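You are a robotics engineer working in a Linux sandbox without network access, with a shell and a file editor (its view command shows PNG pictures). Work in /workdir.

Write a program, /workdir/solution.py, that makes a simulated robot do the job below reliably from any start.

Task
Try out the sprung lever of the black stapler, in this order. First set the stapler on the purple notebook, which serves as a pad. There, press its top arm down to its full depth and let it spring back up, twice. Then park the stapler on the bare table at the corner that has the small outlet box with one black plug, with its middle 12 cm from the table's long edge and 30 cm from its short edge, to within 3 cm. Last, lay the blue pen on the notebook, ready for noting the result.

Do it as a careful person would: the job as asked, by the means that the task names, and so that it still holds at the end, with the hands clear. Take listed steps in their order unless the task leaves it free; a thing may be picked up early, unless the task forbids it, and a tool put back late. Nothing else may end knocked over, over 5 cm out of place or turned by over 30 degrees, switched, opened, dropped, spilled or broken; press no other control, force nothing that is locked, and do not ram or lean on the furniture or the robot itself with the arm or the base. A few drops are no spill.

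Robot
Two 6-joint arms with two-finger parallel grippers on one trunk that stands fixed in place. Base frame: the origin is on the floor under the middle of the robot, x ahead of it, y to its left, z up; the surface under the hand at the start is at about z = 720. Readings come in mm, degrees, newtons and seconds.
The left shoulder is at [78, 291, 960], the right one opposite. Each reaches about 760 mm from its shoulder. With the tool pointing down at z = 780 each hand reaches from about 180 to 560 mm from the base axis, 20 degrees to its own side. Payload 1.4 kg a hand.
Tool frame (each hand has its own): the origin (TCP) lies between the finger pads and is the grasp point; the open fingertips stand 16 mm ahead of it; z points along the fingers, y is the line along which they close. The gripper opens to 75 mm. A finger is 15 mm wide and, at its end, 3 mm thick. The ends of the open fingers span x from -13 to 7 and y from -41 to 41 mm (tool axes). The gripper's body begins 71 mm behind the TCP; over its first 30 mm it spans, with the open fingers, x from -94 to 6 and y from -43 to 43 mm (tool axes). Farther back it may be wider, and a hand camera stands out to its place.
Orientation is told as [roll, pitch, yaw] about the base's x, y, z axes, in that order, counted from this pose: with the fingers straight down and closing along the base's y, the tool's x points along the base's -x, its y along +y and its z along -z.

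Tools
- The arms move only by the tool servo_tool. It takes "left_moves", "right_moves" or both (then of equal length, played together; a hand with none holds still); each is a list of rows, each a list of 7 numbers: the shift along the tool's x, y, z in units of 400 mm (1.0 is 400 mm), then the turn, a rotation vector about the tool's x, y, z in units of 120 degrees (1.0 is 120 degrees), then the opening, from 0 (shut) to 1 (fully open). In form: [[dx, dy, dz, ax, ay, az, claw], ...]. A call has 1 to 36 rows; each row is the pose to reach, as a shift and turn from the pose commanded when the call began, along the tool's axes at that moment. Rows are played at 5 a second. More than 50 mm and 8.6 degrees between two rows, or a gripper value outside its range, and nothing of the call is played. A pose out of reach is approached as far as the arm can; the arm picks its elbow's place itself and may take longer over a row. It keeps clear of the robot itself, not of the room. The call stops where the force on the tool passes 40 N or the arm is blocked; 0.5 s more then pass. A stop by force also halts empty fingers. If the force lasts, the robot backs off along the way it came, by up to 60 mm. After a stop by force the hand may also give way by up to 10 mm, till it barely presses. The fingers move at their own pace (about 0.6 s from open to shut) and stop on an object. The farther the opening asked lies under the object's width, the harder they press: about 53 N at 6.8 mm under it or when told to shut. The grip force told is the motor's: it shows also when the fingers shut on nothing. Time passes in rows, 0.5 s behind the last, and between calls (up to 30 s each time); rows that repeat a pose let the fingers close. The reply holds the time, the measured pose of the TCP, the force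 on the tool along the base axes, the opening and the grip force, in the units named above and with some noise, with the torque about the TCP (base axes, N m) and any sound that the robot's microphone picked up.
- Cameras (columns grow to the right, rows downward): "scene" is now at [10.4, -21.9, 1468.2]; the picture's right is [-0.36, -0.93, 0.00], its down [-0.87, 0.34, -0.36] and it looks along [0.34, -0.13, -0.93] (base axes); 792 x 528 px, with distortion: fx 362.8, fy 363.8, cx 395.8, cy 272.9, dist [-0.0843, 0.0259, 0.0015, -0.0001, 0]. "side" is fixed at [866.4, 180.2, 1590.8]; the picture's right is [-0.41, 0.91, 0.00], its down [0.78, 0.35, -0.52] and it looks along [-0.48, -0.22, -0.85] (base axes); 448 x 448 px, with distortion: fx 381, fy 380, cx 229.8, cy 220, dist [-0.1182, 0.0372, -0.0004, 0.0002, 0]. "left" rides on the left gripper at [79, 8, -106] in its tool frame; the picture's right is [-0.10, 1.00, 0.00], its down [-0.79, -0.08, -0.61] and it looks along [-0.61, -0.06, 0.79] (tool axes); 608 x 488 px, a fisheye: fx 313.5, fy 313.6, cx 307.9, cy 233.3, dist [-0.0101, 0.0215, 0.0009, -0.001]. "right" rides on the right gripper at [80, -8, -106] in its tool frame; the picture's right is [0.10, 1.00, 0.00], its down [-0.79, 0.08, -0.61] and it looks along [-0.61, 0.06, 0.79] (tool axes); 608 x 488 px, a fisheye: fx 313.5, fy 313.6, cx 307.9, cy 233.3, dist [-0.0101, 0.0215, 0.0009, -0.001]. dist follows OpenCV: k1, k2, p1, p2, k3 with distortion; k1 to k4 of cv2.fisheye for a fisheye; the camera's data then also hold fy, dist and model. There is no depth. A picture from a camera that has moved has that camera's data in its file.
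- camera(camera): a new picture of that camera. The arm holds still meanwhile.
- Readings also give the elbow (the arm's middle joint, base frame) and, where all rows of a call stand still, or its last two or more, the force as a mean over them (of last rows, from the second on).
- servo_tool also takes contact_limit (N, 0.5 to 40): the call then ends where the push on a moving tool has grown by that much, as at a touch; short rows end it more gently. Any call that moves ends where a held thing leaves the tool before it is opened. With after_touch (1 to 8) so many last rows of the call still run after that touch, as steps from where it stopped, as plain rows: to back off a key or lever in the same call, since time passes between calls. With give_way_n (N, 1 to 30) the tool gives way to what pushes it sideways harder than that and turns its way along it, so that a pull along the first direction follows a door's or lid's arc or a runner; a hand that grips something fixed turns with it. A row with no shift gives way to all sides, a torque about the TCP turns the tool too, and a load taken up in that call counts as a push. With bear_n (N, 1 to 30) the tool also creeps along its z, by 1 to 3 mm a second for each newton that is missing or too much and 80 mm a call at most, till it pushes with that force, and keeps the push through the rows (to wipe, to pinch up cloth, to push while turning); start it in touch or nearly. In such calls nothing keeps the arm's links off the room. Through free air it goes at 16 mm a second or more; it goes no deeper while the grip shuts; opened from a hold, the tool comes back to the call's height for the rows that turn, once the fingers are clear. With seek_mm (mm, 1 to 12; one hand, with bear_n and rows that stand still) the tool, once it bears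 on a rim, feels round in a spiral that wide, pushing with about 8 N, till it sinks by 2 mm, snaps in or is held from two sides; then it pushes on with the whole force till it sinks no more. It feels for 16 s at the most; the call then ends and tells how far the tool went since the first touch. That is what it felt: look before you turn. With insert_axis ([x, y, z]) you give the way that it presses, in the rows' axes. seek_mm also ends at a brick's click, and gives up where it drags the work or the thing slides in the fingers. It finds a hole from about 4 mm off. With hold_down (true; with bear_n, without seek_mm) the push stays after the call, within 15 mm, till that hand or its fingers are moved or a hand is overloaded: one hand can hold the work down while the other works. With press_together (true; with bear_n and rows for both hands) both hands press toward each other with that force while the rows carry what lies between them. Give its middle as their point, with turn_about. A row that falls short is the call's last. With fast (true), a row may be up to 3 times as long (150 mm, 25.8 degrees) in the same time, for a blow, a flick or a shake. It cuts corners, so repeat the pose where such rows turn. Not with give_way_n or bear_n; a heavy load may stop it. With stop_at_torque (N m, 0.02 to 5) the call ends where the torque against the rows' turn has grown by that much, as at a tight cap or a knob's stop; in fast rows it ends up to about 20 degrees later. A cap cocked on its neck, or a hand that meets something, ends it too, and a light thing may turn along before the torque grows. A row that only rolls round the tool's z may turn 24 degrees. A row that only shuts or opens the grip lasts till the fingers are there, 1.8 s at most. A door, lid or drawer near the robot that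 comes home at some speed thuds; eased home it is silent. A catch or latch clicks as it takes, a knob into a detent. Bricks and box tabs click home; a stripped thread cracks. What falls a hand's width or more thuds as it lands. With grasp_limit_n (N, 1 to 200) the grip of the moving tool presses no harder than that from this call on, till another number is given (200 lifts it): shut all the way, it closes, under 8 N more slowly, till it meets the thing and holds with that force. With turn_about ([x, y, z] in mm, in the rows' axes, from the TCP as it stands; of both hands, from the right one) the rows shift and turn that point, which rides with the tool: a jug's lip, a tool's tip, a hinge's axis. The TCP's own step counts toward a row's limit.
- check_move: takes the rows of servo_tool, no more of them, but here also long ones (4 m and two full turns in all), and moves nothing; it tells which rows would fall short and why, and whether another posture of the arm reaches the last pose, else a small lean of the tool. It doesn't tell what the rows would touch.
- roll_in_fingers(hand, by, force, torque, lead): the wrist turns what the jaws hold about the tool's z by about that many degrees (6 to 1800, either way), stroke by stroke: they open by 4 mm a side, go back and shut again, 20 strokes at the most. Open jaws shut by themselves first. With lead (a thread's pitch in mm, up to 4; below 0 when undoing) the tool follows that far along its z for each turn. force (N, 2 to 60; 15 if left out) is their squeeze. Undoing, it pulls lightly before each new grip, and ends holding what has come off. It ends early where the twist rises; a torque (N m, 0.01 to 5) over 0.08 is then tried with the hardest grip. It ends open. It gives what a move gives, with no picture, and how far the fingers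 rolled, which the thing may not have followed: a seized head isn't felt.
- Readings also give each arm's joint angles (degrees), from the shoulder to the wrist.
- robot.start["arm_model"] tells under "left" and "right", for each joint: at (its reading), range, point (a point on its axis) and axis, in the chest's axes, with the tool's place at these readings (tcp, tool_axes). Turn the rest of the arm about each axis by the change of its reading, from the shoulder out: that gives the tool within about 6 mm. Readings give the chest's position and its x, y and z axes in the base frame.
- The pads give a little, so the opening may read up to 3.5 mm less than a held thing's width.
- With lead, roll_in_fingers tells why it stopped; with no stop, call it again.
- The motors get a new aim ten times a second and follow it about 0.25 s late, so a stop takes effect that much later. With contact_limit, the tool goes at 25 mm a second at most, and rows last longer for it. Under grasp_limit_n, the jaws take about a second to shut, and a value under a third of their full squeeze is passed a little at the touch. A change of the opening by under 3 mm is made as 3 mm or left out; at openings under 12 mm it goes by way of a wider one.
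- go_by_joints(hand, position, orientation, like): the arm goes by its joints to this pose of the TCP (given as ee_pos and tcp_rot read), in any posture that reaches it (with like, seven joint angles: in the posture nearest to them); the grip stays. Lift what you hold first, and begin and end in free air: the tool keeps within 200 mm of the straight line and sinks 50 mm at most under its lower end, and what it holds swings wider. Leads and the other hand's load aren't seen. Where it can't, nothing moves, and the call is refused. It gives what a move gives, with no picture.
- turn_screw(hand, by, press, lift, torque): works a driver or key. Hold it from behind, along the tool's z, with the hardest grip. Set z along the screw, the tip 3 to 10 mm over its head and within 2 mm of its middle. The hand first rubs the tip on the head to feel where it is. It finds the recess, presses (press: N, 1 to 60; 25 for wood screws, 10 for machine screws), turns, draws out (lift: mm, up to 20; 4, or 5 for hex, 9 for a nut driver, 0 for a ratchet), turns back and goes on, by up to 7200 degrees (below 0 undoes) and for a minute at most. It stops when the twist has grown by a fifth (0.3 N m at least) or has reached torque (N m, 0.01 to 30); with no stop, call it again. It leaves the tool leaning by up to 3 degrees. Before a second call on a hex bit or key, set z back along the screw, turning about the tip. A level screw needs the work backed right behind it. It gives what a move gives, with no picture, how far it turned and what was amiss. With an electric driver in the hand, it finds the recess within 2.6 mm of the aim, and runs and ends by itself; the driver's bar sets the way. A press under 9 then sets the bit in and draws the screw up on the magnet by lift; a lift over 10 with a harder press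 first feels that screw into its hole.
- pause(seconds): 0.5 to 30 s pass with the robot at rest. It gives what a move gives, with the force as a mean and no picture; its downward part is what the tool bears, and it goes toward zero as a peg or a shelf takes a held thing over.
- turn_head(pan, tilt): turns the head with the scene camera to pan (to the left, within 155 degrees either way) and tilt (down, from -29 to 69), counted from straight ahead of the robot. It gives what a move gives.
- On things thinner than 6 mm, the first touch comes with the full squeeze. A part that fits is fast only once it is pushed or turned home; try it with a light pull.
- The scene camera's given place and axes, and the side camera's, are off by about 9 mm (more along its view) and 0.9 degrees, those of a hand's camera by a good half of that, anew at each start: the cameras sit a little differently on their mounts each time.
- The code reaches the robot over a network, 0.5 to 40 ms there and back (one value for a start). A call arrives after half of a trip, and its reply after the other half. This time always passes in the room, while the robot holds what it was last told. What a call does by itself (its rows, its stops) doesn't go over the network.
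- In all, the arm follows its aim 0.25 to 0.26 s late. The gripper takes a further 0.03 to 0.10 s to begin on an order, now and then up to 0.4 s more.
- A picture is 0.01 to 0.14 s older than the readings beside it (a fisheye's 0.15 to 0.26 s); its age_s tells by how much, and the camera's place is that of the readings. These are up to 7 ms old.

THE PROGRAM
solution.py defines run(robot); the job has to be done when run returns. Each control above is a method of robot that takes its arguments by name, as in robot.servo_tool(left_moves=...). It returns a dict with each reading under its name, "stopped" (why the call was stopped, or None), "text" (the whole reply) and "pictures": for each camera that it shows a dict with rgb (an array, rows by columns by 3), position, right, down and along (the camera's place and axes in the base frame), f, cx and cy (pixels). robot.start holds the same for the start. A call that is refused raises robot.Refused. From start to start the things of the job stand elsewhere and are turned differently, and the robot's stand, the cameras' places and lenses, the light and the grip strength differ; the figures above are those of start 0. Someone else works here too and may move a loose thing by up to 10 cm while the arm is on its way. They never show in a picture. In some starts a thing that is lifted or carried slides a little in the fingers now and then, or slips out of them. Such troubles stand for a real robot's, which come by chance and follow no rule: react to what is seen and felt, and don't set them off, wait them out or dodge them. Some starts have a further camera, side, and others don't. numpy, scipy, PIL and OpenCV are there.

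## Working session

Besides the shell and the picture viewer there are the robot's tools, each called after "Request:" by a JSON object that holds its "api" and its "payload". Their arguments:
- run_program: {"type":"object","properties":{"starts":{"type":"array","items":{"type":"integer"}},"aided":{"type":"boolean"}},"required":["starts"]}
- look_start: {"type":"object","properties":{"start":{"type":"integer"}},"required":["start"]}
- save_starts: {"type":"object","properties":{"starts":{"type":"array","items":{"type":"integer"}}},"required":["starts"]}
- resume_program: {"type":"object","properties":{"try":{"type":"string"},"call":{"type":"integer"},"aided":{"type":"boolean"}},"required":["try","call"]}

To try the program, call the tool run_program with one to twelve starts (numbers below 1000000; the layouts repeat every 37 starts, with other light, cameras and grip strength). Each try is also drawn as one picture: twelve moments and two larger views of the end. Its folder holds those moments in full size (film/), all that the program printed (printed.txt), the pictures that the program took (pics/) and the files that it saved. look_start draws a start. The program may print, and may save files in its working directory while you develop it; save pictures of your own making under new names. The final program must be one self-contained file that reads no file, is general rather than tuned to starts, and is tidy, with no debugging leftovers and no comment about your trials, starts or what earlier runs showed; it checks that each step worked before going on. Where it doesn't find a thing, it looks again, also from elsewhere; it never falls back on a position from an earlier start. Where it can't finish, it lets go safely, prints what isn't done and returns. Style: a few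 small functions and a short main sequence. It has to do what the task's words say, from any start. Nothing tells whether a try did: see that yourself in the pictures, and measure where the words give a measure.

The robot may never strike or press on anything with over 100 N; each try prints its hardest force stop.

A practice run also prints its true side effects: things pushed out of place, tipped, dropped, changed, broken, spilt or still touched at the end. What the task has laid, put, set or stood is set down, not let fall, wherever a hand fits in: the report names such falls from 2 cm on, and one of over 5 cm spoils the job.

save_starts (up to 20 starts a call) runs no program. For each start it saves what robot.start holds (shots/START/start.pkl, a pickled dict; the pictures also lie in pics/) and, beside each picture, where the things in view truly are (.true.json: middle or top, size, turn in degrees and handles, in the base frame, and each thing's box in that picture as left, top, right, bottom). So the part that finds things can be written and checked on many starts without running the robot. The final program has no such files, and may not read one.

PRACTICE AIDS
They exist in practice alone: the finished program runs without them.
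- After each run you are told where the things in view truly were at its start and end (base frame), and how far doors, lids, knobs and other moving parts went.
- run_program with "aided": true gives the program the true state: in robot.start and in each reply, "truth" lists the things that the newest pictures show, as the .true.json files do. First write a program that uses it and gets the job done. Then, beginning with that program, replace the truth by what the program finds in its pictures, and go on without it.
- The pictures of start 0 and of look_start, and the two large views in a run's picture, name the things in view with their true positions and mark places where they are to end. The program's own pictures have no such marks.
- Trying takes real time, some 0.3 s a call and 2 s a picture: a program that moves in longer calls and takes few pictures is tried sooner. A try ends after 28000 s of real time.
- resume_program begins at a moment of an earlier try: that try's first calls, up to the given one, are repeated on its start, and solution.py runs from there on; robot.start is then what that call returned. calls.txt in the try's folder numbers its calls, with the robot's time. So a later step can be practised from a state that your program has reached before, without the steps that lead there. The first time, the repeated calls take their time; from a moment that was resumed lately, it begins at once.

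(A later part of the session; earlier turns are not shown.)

```bash
cd /workdir/dev && ls && cat build.sh && wc -l p*.py && cat p0_head.py p1_arm.py
```

```text
aided_eyes.py
brief.py
build.sh
common.py
debug.py
ds.py
ed.py
fit_model.py
goal.py
kin.py
lg.py
lib0.py
p0_head.py
p1_arm.py
p2_old.py
p2_plan.py
p3_vision.py
p4_old.py
p4_task.py
t_flip.py
t_flip2.py
t_hand.py
t_head.py
t_held.py
t_maps.py
t_plan.py
t_reach.py
t_scene.py
vis0.py
vlib.py
x_short.py
x_slide.py
x_stuck.py
#!/bin/bash
cd /workdir/dev
cat p0_head.py p1_arm.py p2_plan.py p3_vision.py p4_task.py "$@" > ../solution.py
python3 -m py_compile ../solution.py && rm -rf ../__pycache__ && wc -l ../solution.py
   88 p0_head.py
  167 p1_arm.py
  189 p2_old.py
  179 p2_plan.py
  374 p3_vision.py
  149 p4_old.py
  207 p4_task.py
 1353 total
"""Try out the stapler on the notebook, park it at the table's corner, lay the pen on the notebook.

The head's camera surveys the table before every step and so also checks the step before it; a
hand's camera guides the last stretch. Lengths are in mm, angles in degrees, forces in N, and
places are in the robot's base frame.
"""
from collections import Counter
from contextlib import suppress
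from itertools import product
from typing import NamedTuple

import cv2
import numpy as np
from scipy.ndimage import maximum_filter1d
from scipy.spatial.transform import Rotation

TABLE = 720.0
UP = np.array([0.0, 0.0, 1.0])
SIZE = {"notebook": (210, 155, 13), "stapler": (150, 38, 56), "pen": (142, 10, 10)}
PARK_FROM_SHORT_EDGE, PARK_FROM_LONG_EDGE = 300, 120


class Trouble(Exception):
    """A step did not work out."""


class Moved(Trouble):
    """A thing is not where it was expected."""


class Place(NamedTuple):
    """Middle of a thing's underside, and the heading of its long axis; also arrays of them."""
    at: np.ndarray
    yaw: float


class Corner(NamedTuple):
    """The table's corner, with the directions along its long edge and into the table."""
    at: np.ndarray
    along: np.ndarray
    inward: np.ndarray

    def parking(self):
        return self.at + PARK_FROM_SHORT_EDGE * self.along + PARK_FROM_LONG_EDGE * self.inward

    def distances(self, points):
        """Distances of points from the short and from the long edge."""
        return (points - self.at) @ np.array([self.along, self.inward]).T

    def holds(self, points):
        return self.distances(points).min(-1) > -14


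def heading(yaw):
    a = np.radians(yaw)
    return np.stack([np.cos(a), np.sin(a), 0 * a], -1)


def wrap(angle, period=360):
    return (angle + period / 2) % period - period / 2


def apart(a, b):
    return np.linalg.norm((a - b)[..., :2], axis=-1)


def in_frame(place, points):
    """Points as (along, across, up) of a place."""
    return (points - place.at) @ np.array([heading(place.yaw), heading(place.yaw + 90), UP]).T


def placed(place, points):
    """Points that are given as (along, across, up) of a place, or of each of many."""
    axes = np.stack(np.broadcast_arrays(heading(place.yaw), heading(place.yaw + 90), UP), -2)
    return place.at[..., None, :] + points @ axes


def outline(name, place):
    """Points round a thing's underside."""
    length, width, _ = SIZE[name]
    return placed(place, np.array(list(product(np.linspace(-length, length, 7), (-width, width), [0]))) / 2)


def margin_on(notebook, points):
    """How far points lie inside the notebook's edges."""
    return (np.array(SIZE["notebook"][:2]) / 2 - np.abs(in_frame(notebook, points))[..., :2]).min(-1)


# ---------------------------------------------------------------- arms

JOINTS = [0, 1, 3, 4, 5, 6]
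FRICTION = np.array([0.25, 0.75, 0.35, 0.25, 0.3, 0.25])   # how far a joint trails its aim
ASIDE = np.array([-45.0, 10, 88, 70, 90, 0])               # posture clear of the head's view
BENT_ELBOW = 23                                            # straighter, its friction reads as a great force
DOWN = np.diag([-1.0, 1, -1])
FULL_OPENING = 75


def attitude(yaw, pitch, roll=0):
    """Tool axes: closing across `yaw`, fingers leaning along it by pitch and about it by roll."""
    angles = np.stack(np.broadcast_arrays(yaw, roll, -np.asarray(pitch)), -1)
    return Rotation.from_euler("ZXY", angles, degrees=True).as_matrix() @ DOWN


def turn_between(a, b):
    """Rotation vector (base axes, radians) that takes axes a to axes b."""
    return Rotation.from_matrix(b @ np.swapaxes(a, -1, -2)).as_rotvec()


class Arm:
    """One arm: its kinematics, its last readings and moves that are corrected by them."""

    def __init__(self, robot, name):
        self.robot, self.name = robot, name
        model, chest = robot.start["arm_model"][name], np.array(robot.start["chest position"])
        self.zero, self.limits, points, axes = (
            np.array(model[key], float)[JOINTS] for key in ("at", "range", "point", "axis"))
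        self.limits[2, 0] = BENT_ELBOW
        self.points, self.axes = points + chest, axes / np.linalg.norm(axes, axis=1)[:, None]
        self.tcp = model["tcp"] + chest
        self.tool = Rotation.from_matrix(np.transpose(model["tool_axes"])).as_matrix()
        self.lead, self.opening, self.holding = np.zeros(6), FULL_OPENING, False
        self.bias = np.zeros(3)     # from where the head sees a thing to where this hand finds it
        self.failed = []            # attitudes in which a grip went wrong
        self.read(robot.start)

    def read(self, reply):
        self.p, self.gap = np.array(reply[self.name + "_ee_pos"]), reply[self.name + "_finger_gap"]
        self.R = Rotation.from_euler("xyz", reply[self.name + "_tcp_rot"], degrees=True).as_matrix() @ DOWN
        self.push = reply[self.name + "_force"][2]
        joints = np.array(reply[self.name + "_joint angles"])[JOINTS]
        q, ok = self.inverse(self.p[None], self.R[None], joints, steps=3)
        self.q = q[0] if ok[0] else joints

    def forward(self, q):
        """TCP places, tool axes and Jacobians (per radian) for rows of joint angles."""
        R, shift = np.tile(np.eye(3), (len(q), 1, 1)), np.zeros((len(q), 3))
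        axes, points = [], []
        for axis, point, angle in zip(self.axes, self.points, np.radians(q - self.zero).T):
            axes.append(R @ axis)
            points.append(R @ point + shift)
            R = R @ Rotation.from_rotvec(angle[:, None] * axis).as_matrix()
            shift = points[-1] - R @ point
        p, axes = R @ self.tcp + shift, np.stack(axes, 1)
        jacobian = np.concatenate([np.cross(axes, p[:, None] - np.stack(points, 1)), 200 * axes], 2)
        return p, R @ self.tool, np.swapaxes(jacobian, 1, 2)

    def inverse(self, p, R, seed=(20, 40, 90, 20, 90, 0), steps=16):
        """Joint angles for rows of poses, and which of them are in reach."""
        q = np.broadcast_to(np.array(seed, float), (len(p), 6))
        for _ in range(steps):
            now_p, now_R, J = self.forward(q)
            miss = np.concatenate([p - now_p, 200 * turn_between(now_R, R)], 1)
            Jt = np.swapaxes(J, 1, 2)
            change = np.degrees(np.linalg.solve(Jt @ J + 20 * np.eye(6), Jt @ miss[..., None])[..., 0])
            change /= np.maximum(1, np.abs(change).max(1, keepdims=True) / 25)
            q = np.clip(q + change, *self.limits.T)
        return q, np.linalg.norm(miss, axis=1) < 1.5

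    def play(self, path, pace):
        """Follow joint postures from the first on, `pace` mm a row, ahead of each joint by its friction."""
        aims = [path[0] + self.lead]
        for before, q in zip(path, path[1:]):
            self.lead = np.clip(self.lead + 3 * (q - before), -FRICTION, FRICTION)
            aims.append(q + self.lead)
        p, R, _ = self.forward(np.array(aims))
        lengths = np.maximum(np.linalg.norm(np.diff(p, axis=0), axis=1) / pace,
                             np.linalg.norm(turn_between(R[:-1], R[1:]), axis=1) / 0.11)
        marks = np.r_[0, np.cumsum(lengths + 1e-6)]
        ticks = np.linspace(0, marks[-1], int(marks[-1]) + 2)
        p, R, _ = self.forward(np.transpose([np.interp(ticks, marks, a) for a in np.transpose(aims)]))
        for i in range(0, len(p) - 1, 34):
            shifts = (p[i + 1:i + 35] - p[i]) @ R[i] / 400
            turns = Rotation.from_matrix(R[i].T @ R[i + 1:i + 35]).as_rotvec(degrees=True) / 120
            rows = np.c_[shifts, turns, np.full(len(shifts), self.opening / FULL_OPENING)].tolist()
            self.send(rows + rows[-1:] * 2)

    def send(self, rows):
        reply = self.robot.servo_tool(**{self.name + "_moves": rows})
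        self.read(reply)
        if self.holding and self.gap < 3:
            self.holding = False
            raise Trouble("it slipped out of the fingers")
        if reply["stopped"]:
            self.lead = np.zeros(6)
            raise Trouble(f"the {self.name} arm was stopped: {reply['stopped']}")

    def swing(self, *postures):
        """Go through postures by the joints, in free air."""
        self.play(np.concatenate([np.linspace(a, b, 21) for a, b in zip([self.q, *postures], postures)]), 40)
        if np.abs(self.q - postures[-1]).max() > 12:
            raise Trouble(f"the {self.name} arm did not get through its swing")

    def line(self, p, R, step):
        """Joint postures, about `step` mm apart, on the straight way to a pose as far as it is in reach."""
        share = np.linspace(0, 1, int(np.linalg.norm(p - self.p) / step) + 2)[1:, None]
        turns = Rotation.from_rotvec(share * turn_between(self.R, R)).as_matrix()
        q, ok = self.inverse(self.p + share * (p - self.p), turns @ self.R, self.q)
        return np.r_[[self.q], q[np.logical_and.accumulate(ok)]]

    def glide(self, p, R, pace=20):
        path = self.line(p, R, 12)
        if len(path) > 1:
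            self.play(path, pace)

    def move(self, p, R, within=2.5, pace=20):
        """Go straight to a pose and correct until the readings agree with it, but don't insist."""
        misses = []
        while len(misses) < 4 and sum(misses[1:]) < 7 and min(misses, default=within) >= within:
            self.glide(p, R, pace)
            misses.append(np.linalg.norm(p - self.p))
        if misses[-1] > within + 12:
            raise Trouble(f"the {self.name} hand did not get where it was sent")

    def fingers(self, opening):
        self.opening = opening
        self.send([[0, 0, 0, 0, 0, 0, opening / FULL_OPENING]] * 5)

    def sink(self, p, R, force, give, step=2.5):
        """Feel the way down to p. True if something bears `force`, or holds the hand up by `give` mm."""
        path = self.line(np.r_[p[:2], p[2] - give - step], R, step)
        pushes, strained = [], False
        for k, height in enumerate(self.forward(path)[0][1:, 2]):
            self.play(path[k:k + 2], pace=10)
            pushes.append(self.push)
            load = self.push - min(np.mean(pushes[:3]), 2.0)
            if self.p[2] - height > give or load > 1.8 * force or (strained and load > force):
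                return True
            if self.p[2] < p[2] + step / 2:
                return False
            strained = load > force
        return True

    def reach(self, p, R):
        """From aside to a pose near the table, coming down from the shoulder."""
        high = self.inverse(p[None], R[None])[0][0] - [0, 8, 0, 0, 0, 0]
        self.swing(np.r_[high[0], ASIDE[1:]], high)
        self.move(p, R, within=6)

    def withdraw(self):
        """Lift the hand clear of the things and swing it aside. What it still holds is set down first."""
        if self.holding:
            self.sink(np.r_[self.p[:2], TABLE], self.R, force=4, give=7)
            self.let_go()
        if np.abs(self.q - ASIDE).max() > 6:
            if self.p[2] < TABLE + 110:
                self.glide(np.r_[self.p[:2], TABLE + 130], self.R)
            self.opening = FULL_OPENING
            self.swing(np.r_[self.q[0], ASIDE[1:]], ASIDE)

    def let_go(self):
        self.holding = False
        self.fingers(self.gap + 24)
```

```bash
cd /workdir/dev && cat p2_plan.py p4_task.py
```

```text
# ---------------------------------------------------------------- planning

GRIP_HEIGHT = {"stapler": 36, "pen": 17}     # of the TCP over what the thing lies on
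HOVER = {"stapler": 52, "pen": 27}           # over the grip, for the last look
LIFTS = np.array([32, 43, 60, 86, 110])      # of a carried thing over the table
PLATE_AT, PLATE_SIZE = np.array([37.0, 0, 790]), (274, 850, 150)      # the robot's own, under its shoulders
TABLE_TOP = (Place(np.array([0.0, 0, TABLE - 100]), 0.0), (4000, 4000, 100))


class Grip(NamedTuple):
    """How a hand meets a thing: its turn from the thing's heading, its lean, and where along it."""
    turn: float
    pitch: float
    roll: float
    along: float

    def squared(self):
        """The grip once the shutting fingers have turned the thing into line."""
        return self._replace(turn=180 * np.round(self.turn / 180), roll=0.0)


class Plan(NamedTuple):
    arm: Arm
    grip: Grip
    end: Place
    p: np.ndarray
    R: np.ndarray


def opening_for(name, grip):
    return {"stapler": 59, "pen": 38}[name] + 0.45 * np.abs(wrap(grip.turn, 180))


def hand_pose(place, grip, height):
    """TCP place and tool axes for a grip (or for arrays of grips or of places)."""
    p = place.at + np.asarray(grip.along)[..., None] * heading(place.yaw) + height * UP
    R = attitude(place.yaw + grip.turn, grip.pitch, grip.roll)
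    return np.broadcast_to(p, R.shape[:-1]), R


def lookout(p, R):
    """The pose from which the hand's camera sees the whole of a thing that is to be gripped at p."""
    back = np.cross(UP, R[..., 1])
    return p + 70 * UP + 55 * back / np.linalg.norm(back, axis=-1, keepdims=True), R


def hand_balls(opening):
    """Balls (x, y, z, radius in tool axes) that cover the camera, wrist, body and fingers."""
    balls = [(80, 0, -110, 19), (40, 0, -110, 10), (-44, 0, -130, 35), (-44, 0, -175, 40), (-44, 0, -240, 45)]
    for s in (-1, 1):
        y = opening / 2
        balls += [(-5, 32 * s, -85, 15), (-82, 32 * s, -85, 15), (-6, (y + 16) * s, -52, 13),
                  (-55, (y + 12) * s, -55, 14), (-8, (y + 7) * s, -22, 9), (-3, (y + 2) * s, 6, 5)]
    return np.array(balls, float)


def clearance(points, radii, boxes):
    """Least distance from each row of balls to the boxes."""
    gaps = [np.full(points.shape[:-2], 500.0)]
    for place, size in boxes:
        outside = np.abs(in_frame(place, points) - [0, 0, size[2] / 2]) - np.array(size) / 2
        gaps.append((np.linalg.norm(np.maximum(outside, 0), axis=-1) - radii).min(-1))
    return np.min(gaps, 0)


def strain(arm, p, R, boxes, opening):
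    """Cost of poses, as the head would see them: high near a joint's end or an obstacle, infinite beyond."""
    q, ok = arm.inverse(p + arm.bias, R)
    slack = np.minimum(q - arm.limits[:, 0], arm.limits[:, 1] - q)
    balls = hand_balls(opening)
    points = p[:, None] + balls[:, :3] @ np.swapaxes(R, 1, 2)
    room = clearance(points, balls[:, 3], [(Place(PLATE_AT - arm.bias, 0.0), PLATE_SIZE), *boxes])
    above = clearance(points[:, :5], balls[:5, 3], [TABLE_TOP])
    cost = 6 * np.exp(-slack / 12).sum(1) + 8 * np.exp(-room / 10) + 4 * np.exp(-above / 12)
    return np.where(ok & (slack.min(1) > 6) & (room > 0) & (above > 0), cost, np.inf)


def approach_cost(arm, name, place, grips, boxes):
    """Cost of looking at a thing and coming down on it; higher for attitudes that have failed before."""
    p, R = hand_pose(place, grips, GRIP_HEIGHT[name])
    cost = strain(arm, p, R, boxes, np.median(opening_for(name, grips)))
    for above in (p + HOVER[name] * UP, lookout(p, R)[0]):
        left = np.isfinite(cost)
        if left.any():
            cost[left] += strain(arm, above[left], R[left], boxes, FULL_OPENING) / 3
    return cost + sum(2.5 * np.exp(-np.linalg.norm(turn_between(R, failed), axis=1) / 0.25) for failed in arm.failed)


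def grip_choices(name):
    """Grips worth trying on a thing, and how much worse each is than the ideal one."""
    if name == "stapler":
        skews, rolls, alongs = (0, -10, 10, -20, 20), (0, -8, 8), (-30, -18, -5, 8)
    else:
        skews, rolls, alongs = np.arange(-60, 61, 12), (0, -7, 7, -14, 14), (-52, -36, -18, 0, 18, 36, 52)
    side, skew, pitch, roll, along = np.array(
        list(product((0, 180), skews, (3, 10, 18, 25, 31, 36, 41, 45, 49), rolls, alongs)), float).T
    cost = (skew / 22) ** 2 + (roll / 7) ** 2 + ((pitch - 22) / 16) ** 2 + (along / 24) ** 2
    if name == "stapler":
        cost += np.abs(skew) / 4 + np.abs(roll) / 2 + side / 360
    return Grip(side + skew, pitch, roll, along), cost


def turned_into_line(place, grip):
    """Where a thing lies once the fingers have shut on it."""
    yaw = place.yaw + wrap(grip.turn, 180)
    return Place(place.at + grip.along * (heading(place.yaw) - heading(yaw)), yaw)


def route(arm, name, start, end, grip, boxes):
    """The hand's poses that carry a thing straight, and as low as lets it pass everything; or None."""
    start = turned_into_line(start, grip)
    turn = wrap(end.yaw - start.yaw)
    share = np.linspace(0, 1, int(max(apart(start.at, end.at) / 35, abs(turn) / 15)) + 3)
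    ground = (start.at + share[:, None] * (end.at - start.at)) * [1, 1, 0] + TABLE * UP
    yaws = start.yaw + share ** 2 * (3 - 2 * share) * turn
    levelling = grip.squared()._replace(roll=grip.roll * (1 - share))
    padded = [(place, np.add(size, (24, 24, 8))) for place, size in boxes]

    def passing(lifts):
        way = Place(ground + np.multiply.outer(lifts, UP), yaws)
        poses = hand_pose(way, levelling, GRIP_HEIGHT[name])
        free = clearance(outline(name, way), 0, padded) > 20
        return poses, free & np.isfinite(strain(arm, *poses, padded, SIZE[name][1]))

    least = LIFTS[np.argmax([passing(lift)[1] for lift in LIFTS], 0)]
    poses, free = passing(maximum_filter1d(least, 3))
    return poses if free.all() else None


def plan_transfer(arms, name, start, spots, spot_cost, boxes):
    """The easiest hand, grip and spot with which to take a thing from `start` to one of `spots`, or None."""
    grips, grip_cost = grip_choices(name)
    options = []
    for arm in arms if len(spot_cost) else []:
        cost, tried = grip_cost + approach_cost(arm, name, start, grips, boxes), set()
        for i in np.argsort(cost)[:min(300, np.isfinite(cost).sum())]:
            grip = Grip(*(field[i] for field in grips))
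            if grip.squared() not in tried:
                tried.add(grip.squared())
                poses = hand_pose(spots, grip.squared(), GRIP_HEIGHT[name])
                total = cost[i] + spot_cost + np.abs(wrap(spots.yaw - start.yaw)) / 90 + strain(arm, *poses, boxes, 50)
                options += [(total[k], arm, grip, k) for k in np.argsort(total)[:3] if np.isfinite(total[k])]
    for _, arm, grip, k in sorted(options, key=lambda option: option[0])[:60]:
        end = Place(spots.at[k], spots.yaw[k])
        poses = route(arm, name, start, end, grip, boxes)
        if poses:
            return Plan(arm, grip, end, *poses)
    return None


def spots_round(middle, offsets):
    """Places at every heading, at `middle` and at these distances from it; and those distances."""
    shifts = np.array([d * heading(a) for d in offsets for a in np.arange(0, 360, 45 if d else 360)])
    yaws = np.arange(-180.0, 180, 12)
    shifts = np.repeat(shifts, len(yaws), 0)
    return Place(middle + shifts, np.resize(yaws, len(shifts))), np.linalg.norm(shifts, axis=1)


def best_spots(name, spots, cost, corner):
    """The cheapest of the spots, counting against them how near they come to the table's edges."""
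    cost = cost + 3 * np.exp(-corner.distances(outline(name, spots)).min((1, 2)) / 15)
    best = [k for k in np.argsort(cost)[:180] if np.isfinite(cost[k])]
    return Place(spots.at[best], spots.yaw[best]), cost[best]


def spots_on_notebook(name, notebook, corner):
    spots, off = spots_round(notebook.at + SIZE["notebook"][2] * UP, (0, 20))
    margin = margin_on(notebook, outline(name, spots)).min(1)
    return best_spots(name, spots, np.where(margin > -8, off / 20 + 3 * np.exp(-margin / 12), np.inf), corner)


def spots_on_table(name, middle, offsets, corner, boxes):
    spots, off = spots_round(middle, offsets)
    room = clearance(outline(name, spots), 0, boxes)
    askew = np.abs(heading(spots.yaw) @ corner.inward)
    cost = 2.5 * off / max(offsets) + askew + 6 * np.exp(-room / 25)
    return best_spots(name, spots, np.where(room > 8, cost, np.inf), corner)


# ---------------------------------------------------------------- the job

PRESS_AHEAD, PRESS_TRAVEL, PRESS_FORCE = 38, 15, 17
PRESSES = 2


def home_in(eyes, arm, name, place, grip):
    """Bring the open hand close over the thing until its camera agrees. Returns the thing's place."""
    for _ in range(4):
        arm.move(*hand_pose(place, grip, GRIP_HEIGHT[name] + HOVER[name]))
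        place, before = eyes.next_look(arm, name, place), place
        if abs(in_frame(before, place.at)[1]) < 5 and abs(place.yaw - before.yaw) < 3:
            return place
    raise Moved(f"the {name} does not stay in place")


def pick_up(eyes, arm, name, grip):
    """Grip the thing. Returns where it then lies."""
    place = eyes.expected(arm, name)
    arm.reach(*lookout(*hand_pose(place, grip, GRIP_HEIGHT[name])))
    seen = eyes.first_look(arm, name)
    place = home_in(eyes, arm, name, Place(seen.at, place.yaw + wrap(seen.yaw - place.yaw, 180)), grip)
    p, R = hand_pose(place, grip, GRIP_HEIGHT[name])
    arm.opening = float(opening_for(name, grip))
    arm.move(p + (HOVER[name] - 2) * UP, R)
    if name == "pen":
        arm.sink(p - 14 * UP, R, force=5, give=7)
    elif arm.sink(p, R, force=7, give=14, step=7):
        raise Trouble("the fingers came down on something")
    eyes.next_look(arm, name, place, least_contrast=0.2)
    arm.fingers(0)
    if abs(arm.gap - SIZE[name][1] + 2) > 4:
        arm.let_go()
        raise Trouble(f"the fingers did not close on the {name}")
    arm.holding = True
    return turned_into_line(place, grip)


class Load:
    """A thing in a hand. The stapler may slide down in the fingers; the hand's camera tells how far."""

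    def __init__(self, eyes, arm, name, place):
        self.eyes, self.arm, self.name = eyes, arm, name
        self.at, self.axis = (place.at - arm.p) @ arm.R, heading(place.yaw) @ arm.R
        self.first, self.slide = None, np.zeros(3)
        self.check()

    def check(self):
        if self.name == "stapler":
            p, R = self.arm.p, self.arm.R
            guess = Place(p + R @ self.at, np.degrees(np.arctan2(R[1] @ self.axis, R[0] @ self.axis)))
            match = fit(self.eyes.hand_view(self.arm), self.name, guess, 8, height_spread=18)
            middle = (match.middle - p) @ R
            self.first = middle if self.first is None else self.first
            if match.contrast > 0.3:
                slide = R @ (middle - self.first)
                self.slide = slide * (slide[2] < -5)

    def carry(self, p, R):
        """Lift the thing and take it through the hand's poses, making up for its slide after each."""
        for k in range(len(p)):
            height = p[max(k - 1, 0):k + 1, 2].min() - self.slide[2]
            if self.arm.p[2] < height - 10:
                self.arm.move(np.r_[self.arm.p[:2], height], self.arm.R, within=5, pace=10)
            if k:
                self.arm.glide(p[k] - self.slide, R[k])
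            self.check()
        self.arm.move(p[-1] - self.slide, R[-1], within=4)

    def put_down(self, p, R):
        """Lower the thing till it rests, without leaning on it, and let go."""
        self.arm.move(p - self.slide + 16 * UP, R, pace=10)
        self.check()
        beyond, give = (1, 8) if self.name == "stapler" else (10, 5)
        self.arm.sink(p - self.slide - beyond * UP, R, force=3.5, give=give, step=2)
        self.arm.let_go()


def transfer(eyes, name, scene, plan):
    """Take a thing to the planned spot; back to where it was if the way is barred or the notebook gone."""
    arm, grip, end, p, R = plan
    planned, planned_R = hand_pose(scene.place(name), grip, GRIP_HEIGHT[name])
    try:
        load = Load(eyes, arm, name, pick_up(eyes, arm, name, grip))
        taken, offset = (arm.p, arm.R), arm.p - planned
        load.carry(p + offset, R)
        if end.at[2] > TABLE:
            eyes.check_notebook()
    except Trouble as trouble:
        if not isinstance(trouble, Moved):
            arm.failed.append(planned_R)
        if arm.holding:
            gone = np.argmin(apart(p + offset, arm.p))
            load.carry((p + offset)[gone::-1], R[gone::-1])
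            load.put_down(*taken)
        raise
    load.put_down(np.r_[p[-1, :2], end.at[2] + GRIP_HEIGHT[name]] + offset, R[-1])


def move_thing(eyes, name, scene, spots):
    """Take a thing to one of the spots, or else to a stop on the table from which they can be reached."""
    start, boxes = scene.place(name), scene.boxes_but(name)
    plan = plan_transfer(eyes.arms, name, start, *spots, boxes)
    if not plan:
        stops, cost = spots_on_table(name, scene.corner.parking(), (0, 50, 100), scene.corner, boxes)
        for k in np.argsort(cost + 10 * (apart(stops.at, start.at) < 30))[:60:6]:
            if plan_transfer(eyes.arms, name, Place(stops.at[k], stops.yaw[k]), *spots, boxes):
                plan = plan_transfer(eyes.arms, name, start, Place(stops.at[[k]], stops.yaw[[k]]), np.zeros(1), boxes)
                if plan:
                    break
    if not plan:
        for arm in eyes.arms:       # the head may overrate the distance; a hand's look will tell
            toward = (arm.points[0] - start.at) * [1, 1, 0]
            arm.bias = arm.bias + 12 * toward / np.linalg.norm(toward)
        raise Trouble(f"no way found to move the {name}")
    transfer(eyes, name, scene, plan)


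def set_on_notebook(eyes, name, scene):
    move_thing(eyes, name, scene, spots_on_notebook(name, scene.place("notebook"), scene.corner))


def park(eyes, scene):
    """Take the stapler to its parking spot; a pen that lies there is moved out of the way first."""
    corner = scene.corner
    spots = spots_on_table("stapler", corner.parking(), (0, 7), corner, scene.boxes_but("stapler"))
    if len(spots[1]):
        return move_thing(eyes, "stapler", scene, spots)
    aside = corner.parking() - 170 * corner.along
    move_thing(eyes, "pen", scene, spots_on_table("pen", aside, (0, 20), corner, scene.boxes_but("pen")))


def plan_press(arms, stapler):
    """The hand and the attitude that get at the top of the stapler most easily."""
    turns, pitches = np.array(list(product((0, 180, -25, 25, 155, 205), (3, 10, 18, 25, 32, 40))), float).T
    grips = Grip(turns, pitches, 0 * turns, 0 * turns)
    awkward = ((pitches - 18) / 12) ** 2 + np.abs(wrap(turns, 180)) / 10 + np.abs(wrap(turns)) / 180
    pressing = hand_pose(stapler, grips._replace(along=PRESS_AHEAD), SIZE["stapler"][2])
    costs = np.array([awkward + approach_cost(arm, "stapler", stapler, grips, []) / 2
                      + strain(arm, *pressing, [], 0) for arm in arms])
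    hand, k = np.unravel_index(costs.argmin(), costs.shape)
    if not np.isfinite(costs[hand, k]):
        raise Trouble("the stapler's arm is out of reach")
    return arms[hand], Grip(*(field[k] for field in grips))


def press_once(arm, stapler, grip):
    """Press the stapler's arm with shut fingertips till it stands firm, then lift off it."""
    p, R = hand_pose(stapler, grip._replace(along=PRESS_AHEAD), SIZE["stapler"][2])
    tip = min((R @ [x, 0, 16] for x in (7, -8)), key=lambda corner: corner[2])
    top = p - tip
    stop = top - PRESS_TRAVEL * UP
    arm.opening = 0
    arm.move(top + 14 * UP, R, within=2)
    firm = arm.sink(stop - 16 * UP, R, force=PRESS_FORCE, give=70, step=3)
    short = arm.p[2] - stop[2]
    arm.move(top + 18 * UP, R, within=5, pace=8)
    if not firm or short > 12:
        raise Trouble("the press did not end at the stapler's stop")


def try_lever(eyes, scene, tally):
    """Do the presses that are still due, and see the stapler stand open again after each."""
    arm, grip = plan_press(eyes.arms, scene.place("stapler"))
    expected = eyes.expected(arm, "stapler")
    arm.reach(*lookout(*hand_pose(expected, grip, GRIP_HEIGHT["stapler"])))
    stapler = eyes.first_look(arm, "stapler")
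    grip = grip._replace(turn=grip.turn + 180 * np.round((expected.yaw - stapler.yaw) / 180))
    stapler = home_in(eyes, arm, "stapler", stapler, grip)
    while tally["presses"] < PRESSES:
        press_once(arm, stapler, grip)
        tally["presses"] += 1
        arm.opening = FULL_OPENING
        stapler = home_in(eyes, arm, "stapler", stapler, grip)


STEPS = ("set the stapler on the notebook", "press the stapler twice", "park the stapler", "lay the pen on the notebook")


def due_step(scene, tally):
    """The first step that the scene does not show as done, or None."""
    if tally["presses"] < PRESSES:
        return STEPS[1] if scene.on_notebook("stapler") else STEPS[0]
    if scene.parking_error() > (12 if tally[STEPS[2]] < 3 and not tally[STEPS[3]] else 20):
        return STEPS[2]
    return None if scene.on_notebook("pen") else STEPS[3]


def run(robot):
    arms = [Arm(robot, "left"), Arm(robot, "right")]
    eyes, tally, step = Eyes(robot, arms), Counter(), STEPS[0]
    actions = dict(zip(STEPS, (lambda: set_on_notebook(eyes, "stapler", scene), lambda: try_lever(eyes, scene, tally),
                               lambda: park(eyes, scene), lambda: set_on_notebook(eyes, "pen", scene))))
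    while tally[step] < 8:
        try:
            scene = eyes.survey()
            step = due_step(scene, tally)
            if step is None:
                return print("Done.")
            actions[step]()
        except (Trouble, robot.Refused) as trouble:
            print(f"Trouble with the step '{step}': {trouble}")
        tally[step] += 1
    for arm in arms * 2:
        with suppress(Trouble, robot.Refused):
            arm.withdraw()
    print("Not done:", "; ".join(STEPS[STEPS.index(step):]))
```

```bash
cd /workdir/dev && cat p3_vision.py
```

```text
# ---------------------------------------------------------------- seeing

CELL = 3.0
GRID = np.stack(np.meshgrid(np.arange(0, 1050, CELL), np.arange(-810, 870, CELL), TABLE, indexing="ij"), -1)[:, :, 0]
TABLE_THICKNESS = 20
LEAST_CONTRAST = {"notebook": 0.4, "stapler": 0.55, "pen": 0.38}


def loft(*stations):
    """Points of a convex part with rounded upper edges, from (x, half width, bottom, top, radius)."""
    return np.array([(x, side * (w - inset * r), z) for x, w, low, high, r in stations for side in (-1, 1)
                     for inset, z in ((0, low), (0, high - r), (0.3, high - 0.3 * r), (1, high))], float)


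def rod(start, end, radius):
    return np.array([(x, *(radius * heading(a)[:2] + [0, 5])) for x in (start, end) for a in range(0, 360, 30)])


SHAPES = {
    "stapler": {"black": [loft((-75, 11, 0, 4, 2), (-66, 19, 0, 4, 2), (66, 19, 0, 4, 2), (75, 11, 0, 4, 2)),
                          loft((-68, 13, 0, 34, 2), (-42, 13, 0, 34, 2)),
                          loft((-69, 15.5, 31, 42, 9), (-58, 18, 28, 42, 9), (-20, 18, 30, 49, 7),
                               (25, 18, 35, 54, 7), (63, 16, 44, 56, 10), (69, 7, 40, 48, 5))]},
    "notebook": {"purple": [loft((-105, 77, 10, 13, 0), (105, 77, 10, 13, 0))]},
    "pen": {"blue": [rod(-62, 22, 4.5)], "black": [rod(25, 56, 4.5)]},
}


def parts_of(name):
    return sum(SHAPES[name].values(), [])


def hand_parts(arm):
    """The fingers and the body of a gripper, as convex parts."""
    finger = np.array([(7, 0, 16), (-8, 0, 16), (7, 4, 16), (-8, 4, 16),
                       (7, 0, -60), (-70, 0, -60), (7, 28, -50), (-70, 28, -50)], float) + [0, arm.gap / 2, 0]
    body = np.array(list(product((-94, 6), (-45, 45), (-65, -101))), float)
    return [arm.p + part @ arm.R.T for part in (finger, finger * [1, -1, 1], body)]


def silhouette(parts, shape):
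    mask = np.zeros(shape, np.uint8)
    for pixels in parts:
        cv2.fillConvexPoly(mask, cv2.convexHull((16 * pixels).astype(np.int32)), 1, shift=4)
    return mask


def grown(mask, by):
    return cv2.dilate(mask, cv2.getStructuringElement(cv2.MORPH_ELLIPSE, (2 * by + 1,) * 2))


def colour_matches(rgb):
    """How well each pixel matches each colour of the job, from -1 to 1, whatever the light."""
    rgb = cv2.GaussianBlur(rgb.astype(np.float32), (0, 0), 0.7) + 8
    tint, light = np.log(rgb[..., ::2] / rgb[..., 1:2]), rgb.max(-1)
    grey = (np.abs(tint).max(-1) < 0.2) & (light > 25) & (light < 0.7 * np.median(light))
    red, blue = np.moveaxis(tint - (np.median(tint[grey], 0) if grey.any() else 0), -1, 0)
    wood, chroma = np.minimum(red - 0.22, 0.05 - blue) / 0.06, np.hypot(red, blue)
    light /= np.median(light[wood > 1] if (wood > 1).any() else light)
    black = np.maximum((0.7 - light - chroma) / 0.15, -chroma / 0.17)
    purple = np.maximum(np.minimum(blue - 0.17, red + 0.05) / 0.12, np.minimum(black, 0))
    match = dict(wood=wood, black=black, purple=purple, blue=(blue - 2.5 * red - 0.15) / 0.25,
                 white=np.minimum(light - 0.85, 0.2 - chroma) / 0.1)
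    return {colour: np.clip(m, -1, 1).astype(np.float32) for colour, m in match.items()}


class View:
    """A picture: where points fall in it, and which colours they have."""

    def __init__(self, picture):
        self.picture, self.match, self.tcp = picture, colour_matches(picture["rgb"]), None

    def pixels(self, points):
        c = self.picture
        x, y, z = np.moveaxis((points - c["position"]) @ np.array([c["right"], c["down"], c["along"]]).T, -1, 0)
        k = c["dist"]
        if c["model"] == "fisheye":
            r = np.hypot(x, y) + 1e-9
            angle = np.arctan2(r, z)
            scale = angle * np.polyval([*k[::-1], 1], angle ** 2) / r
            u, v = x * scale, y * scale
        else:
            x, y = x / np.maximum(z, 1), y / np.maximum(z, 1)
            r2 = np.minimum(x * x + y * y, 3)
            scale = np.polyval([k[4], k[1], k[0], 1], r2)
            u = x * scale + 2 * k[2] * x * y + k[3] * (r2 + 2 * x * x)
            v = y * scale + 2 * k[3] * x * y + k[2] * (r2 + 2 * y * y)
        return np.clip(np.stack([c["cx"] + c["f"] * u, c["cy"] + c["fy"] * v], -1), -2000, 3000)

    def ignore(self, parts, margin):
        """Take no evidence from where these convex parts are."""
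        hidden = grown(silhouette([self.pixels(part) for part in parts], self.match["wood"].shape), margin)
        for match in self.match.values():
            match[hidden > 0] = 0

    def sample(self, colour, pixels):
        return cv2.remap(self.match[colour], pixels.astype(np.float32), None, cv2.INTER_LINEAR)

    def from_above(self, colour, height=0):
        """A colour's match over the cells of GRID, as if all stood this high over the table."""
        return self.sample(colour, self.pixels(GRID + height * UP))


def maximise(score, spread, rounds=18, count=100):
    """Search round zero for the arguments with the best score, by drawing ever closer samples."""
    random = np.random.default_rng(0)
    mean, cov = np.zeros(len(spread)), np.diag(np.square(spread))
    for k in range(rounds):
        trials = random.multivariate_normal(mean, cov, count if k else 6 * count)
        steps = trials[np.argsort(-score(trials))[:count // 8]] - mean
        mean, cov = mean + steps.mean(0), 0.35 * cov + 0.65 * np.cov(steps.T) + 0.3 * np.outer(*[steps.mean(0)] * 2)
    return mean


class Match(NamedTuple):
    """A fitted place; `score` ranks fits to the same patch, `contrast` (up to 1) tells how clear it is."""
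    place: Place
    middle: np.ndarray
    score: float
    contrast: float


def fit(view, name, guess, spread, height_spread=5):
    """The place near `guess` at which the thing's shape covers its colours best.

    A hand's camera may be tipped about the TCP, and be a little higher or lower, than it is read;
    the match's `middle` is where the thing appears with all that in it.
    """
    corners = view.pixels(placed(guess, np.concatenate(parts_of(name))))
    size = np.ptp(corners, axis=0).max() + 1
    step, origin = size / 130, corners.min(0) - 0.7 * size
    window = origin + step * np.stack(np.meshgrid(*map(np.arange, np.ptp(corners, axis=0) / step + 182)), -1)
    maps = [view.sample(colour, window) for colour in SHAPES[name]]
    spread = np.array([spread, spread, min(spread / 3, 6), *([] if view.tcp is None else [3, 3, height_spread])])

    def posed(part, trials):
        points = placed(Place(guess.at + np.c_[trials[:, :2], 0 * trials[:, 0]], guess.yaw + trials[:, 2]), part)
        if view.tcp is None:
            return points
        tip = Rotation.from_euler("xy", trials[:, 3:5], degrees=True).as_matrix()
        return view.tcp + (points - view.tcp + trials[:, 5, None, None] * UP) @ tip

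    def masks(trials):
        drawn = [zip(*((view.pixels(posed(part, trials)) - origin) / step for part in parts))
                 for parts in SHAPES[name].values()]
        return ([silhouette(parts, window.shape[:2]) for parts in trial] for trial in zip(*drawn))

    def covered(layers):
        return sum(cv2.countNonZero(mask) * cv2.mean(match, mask)[0] for mask, match in zip(layers, maps))

    def score(trials):
        return np.fromiter(map(covered, masks(trials)), float) - 0.004 * area * np.square(trials / spread).sum(1)

    area = np.sum(next(masks(0 * spread[None]))) + 1
    best = maximise(score, spread)
    layers = next(masks(best[None]))
    rims = [grown(mask, 9) - grown(mask, 3) for mask in layers]
    contrast = covered(layers) / (np.sum(layers) + 1) - covered(rims) / (np.sum(rims) + 1)
    fit.last = best
    return Match(Place(guess.at + [*best[:2], 0], guess.yaw + best[2]),
                 posed(SIZE[name][2] / 2 * UP[None], best[None])[0, 0], score(best[None])[0] * step ** 2, contrast / 2)


def fit_either_way(view, name, guess, spread):
    """As fit, for a thing that may also point the other way."""
    first = fit(view, name, guess, spread)
    if name == "notebook":
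        return first
    return max(first, fit(view, name, Place(guess.at, guess.yaw + 180), spread), key=lambda match: match.score)


def likely_places(view, name, corner, count=3):
    """Places on the table, near the robot, where the thing's main colour forms a patch of about its shape."""
    colour, parts = next(iter(SHAPES[name].items()))
    points, yaws = np.concatenate(parts), np.arange(0, 180, 10.0)
    above, responses = view.from_above(colour, points[:, 2].mean()), []
    for yaw in yaws:
        from_top = placed(Place(-points.mean(0)[0] * heading(yaw), yaw), points)
        shape = silhouette([from_top[:, 1::-1] / CELL + 60], (121, 121))
        blur = 2 + int(points[:, 2].max() / 2 / CELL)
        rim = grown(shape, blur + 4) - grown(shape, blur)
        responses.append(cv2.filter2D(above, -1, shape / shape.sum() - rim / rim.sum()))
    region = corner.holds(GRID) & (apart(GRID, 0) < 950)
    best, turn = np.where(region, np.max(responses, 0), -2), np.argmax(responses, 0)
    for _ in range(count):
        cell = np.unravel_index(best.argmax(), best.shape)
        yield Place(GRID[cell], yaws[turn[cell]])
        best[apart(GRID, GRID[cell]) < 70] = -2


def locate(view, name, corner, notebook):
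    """Where a thing lies, on the table or on the notebook, or None."""
    matches = []
    for guess in likely_places(view, name, corner, 1 if name == "notebook" else 3):
        if notebook and margin_on(notebook, guess.at) > 0:
            guess = Place(guess.at + SIZE["notebook"][2] * UP, guess.yaw)
        matches.append(fit_either_way(view, name, guess, 18))
    best = max(matches, key=lambda match: match.contrast * corner.holds(match.place.at))
    locate.last[name] = [round(m.contrast * corner.holds(m.place.at), 2) for m in matches]
    return best.place if best.contrast > LEAST_CONTRAST[name] and corner.holds(best.place.at) else None
locate.last = {}


def wood_rims(view):
    """Rims of the large patches of wood, each with which of its points border on nothing that could hide more."""
    wood = cv2.morphologyEx((view.from_above("wood") > 0).astype(np.uint8), cv2.MORPH_OPEN, np.ones((3, 3), np.uint8))
    rims = sorted(cv2.findContours(wood, cv2.RETR_EXTERNAL, cv2.CHAIN_APPROX_NONE)[0], key=cv2.contourArea)[-4:]
    hidden = np.pad(view.from_above("black") >= 0, 1, constant_values=True)
    free = cv2.blur(hidden.astype(np.float32), (9, 9), borderType=cv2.BORDER_REPLICATE)[1:-1, 1:-1] < 0.15
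    for column, row in (rim[:, 0].T for rim in rims if cv2.contourArea(rim) > (100 / CELL) ** 2):
        yield GRID[row, column], free[row, column]


def straight_edges(rim, free):
    """For each half degree of inward direction, the length and offset of a patch's outer edge."""
    edges = []
    for inward in heading(np.arange(0, 360, 0.5)):
        depth = rim @ inward
        offsets = depth.min() + np.arange(0, 45, 1.5)
        near = (np.abs(depth[:, None] - offsets) < 3.5) & free[:, None]
        on_line = near[:, np.argmax(near.sum(0) - (depth[:, None] < offsets - 6).sum(0))]
        edges.append((CELL * on_line.sum(), depth[on_line].mean() - CELL / 2) if on_line.any() else (0, 0))
    return np.array(edges).T


def has_outlet_box(view, corner):
    """Whether a light box with a black plug on it stands by the corner's short edge."""
    plug = grown(np.pad(np.ones((1, 1), np.uint8), 20), 5)
    around = grown(plug, 9) - grown(plug, 4)
    response = np.minimum(cv2.filter2D(view.from_above("black", 55), -1, plug / plug.sum()),
                          cv2.filter2D(view.from_above("white", 55).clip(0), -1, 2 * around / around.sum()))
    near_corner = (np.abs(corner.distances(GRID) - [100, 250]) < [100, 250]).all(-1)
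    has_outlet_box.last = response[near_corner].max(initial=0)
    return response[near_corner].max(initial=0) > 0.4


def find_corner(view):
    """The table's corner with the outlet box, or None. The long edge is the one that the robot stands at."""
    found, eye = [], view.picture["position"]
    for rim in wood_rims(view):
        length, offset = straight_edges(*rim)
        pair = (np.argmax(length * np.roll(length, -180)) + np.array([0, 180])) % len(length)
        pair = pair[np.argsort(offset[pair])]
        directions = heading(pair / 2)
        side_face = np.maximum(0, offset[pair] - directions @ eye) * TABLE_THICKNESS / (eye[2] - TABLE)
        corner = Corner((offset[pair] + side_face) @ directions + TABLE * UP, *directions)
        if length[pair].min() > 90 and has_outlet_box(view, corner):
            found.append((length[pair].prod(), corner))
            find_corner.last = length[pair]
    return max(found, key=lambda option: option[0], default=(0, None))[1]


class Scene(NamedTuple):
    """The table's corner and the places of the things that were found."""
    corner: Corner
    places: dict

    def place(self, name):
        if name not in self.places:
            raise Trouble(f"the {name} was not found")
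        return self.places[name]

    def boxes_but(self, name):
        return [(place, SIZE[other]) for other, place in self.places.items() if other != name]

    def on_notebook(self, name):
        place, notebook = self.place(name), self.place("notebook")
        return margin_on(notebook, place.at) > 35 and margin_on(notebook, outline(name, place)).min() > -15

    def parking_error(self):
        return apart(self.place("stapler").at, self.corner.parking())


class Eyes:
    """The cameras. The hands' looks also tell how each arm's readings differ from what the head sees."""

    def __init__(self, robot, arms):
        self.robot, self.arms, self.head = robot, arms, None
        self.corner, self.scene, self.notebook_in_view = None, None, None
        self.doubt, self.unchecked = None, set(arms)

    def view(self, camera):
        return View(self.robot.camera(camera=camera)["pictures"][camera])

    def head_view(self, pan=0, tilt=58):
        if self.head != (pan, tilt):
            self.robot.turn_head(pan=pan, tilt=tilt)
            self.head = pan, tilt
        return self.view("scene")

    def hand_view(self, arm):
        view = self.view(arm.name)
        view.tcp = arm.p
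        view.ignore(hand_parts(arm), 10)
        return view

    def all_views(self):
        """The usual view first, then others for as long as they are asked for."""
        yield self.head_view()
        for pan, tilt in ((30, 52), (-30, 58), (0, 69), (65, 52)):
            yield self.head_view(pan, tilt)
        if "side" in self.robot.start["pictures"]:
            yield self.view("side")
        for bearing, arm in product((5, 40), self.arms):
            arm.swing(np.r_[bearing, ASIDE[1:]])
            view = self.hand_view(arm)
            arm.withdraw()
            yield view

    def survey(self):
        """Clear the view and find the corner and the things, looking from elsewhere for what is missing."""
        for arm in self.arms:
            arm.withdraw()
        self.corner = self.corner or next(filter(None, map(find_corner, self.all_views())), None)
        if not self.corner:
            raise Trouble("the table's corner with the outlet box was not found")
        places = {}
        for k, view in enumerate(self.all_views()):
            for name in SIZE:
                place = places.get(name) or locate(view, name, self.corner, places.get("notebook"))
                if place:
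                    places[name] = place
                if place and name == "stapler":
                    view.ignore([placed(place, part) for part in parts_of(name)], 1)
            if k == 0:
                self.notebook_in_view = places.get("notebook")
            if len(places) == len(SIZE):
                break
        if self.doubt:
            (arm, name, miss), self.doubt = self.doubt, None
            if name in places and apart(places[name].at, self.scene.place(name).at) < 10:
                self.correct(arm, miss)
        self.scene = Scene(self.corner, places)
        return self.scene

    def correct(self, arm, miss):
        self.unchecked.discard(arm)
        for each in {arm} | self.unchecked:
            each.bias = each.bias + miss

    def expected(self, arm, name):
        at, yaw = self.scene.place(name)
        return Place(at + arm.bias, yaw)

    def first_look(self, arm, name):
        """Find the thing with a hand's camera. A wide miss waits for the next survey to tell its cause."""
        expected = self.expected(arm, name)
        match = fit_either_way(self.hand_view(arm), name, expected, 25)
        if match.contrast < 0.45 or abs(wrap(match.place.yaw - expected.yaw, 180)) > 14:
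            raise Moved(f"the hand does not see the {name} where it was")
        miss = match.place.at - expected.at
        if np.linalg.norm(miss) > 32:
            self.doubt = arm, name, miss
            raise Moved(f"the {name} is not where it was expected")
        self.correct(arm, miss)
        return match.place

    def next_look(self, arm, name, expected, least_contrast=0.4):
        match = fit(self.hand_view(arm), name, expected, 10)
        if match.contrast < least_contrast or apart(match.place.at, expected.at) > 30:
            raise Moved(f"the {name} has moved")
        return match.place

    def check_notebook(self):
        """See that the notebook lies as at the survey, as far as the head can see past the arm."""
        view, before = self.head_view(), self.notebook_in_view
        if not before:
            return
        stayed = fit(view, "notebook", before, 3)
        now = fit(view, "notebook", next(likely_places(view, "notebook", self.corner)), 25)
        if now.contrast > 0.3 and now.score > 1.15 * stayed.score and apart(now.place.at, before.at) > 25:
            raise Moved("the notebook has been moved")
```

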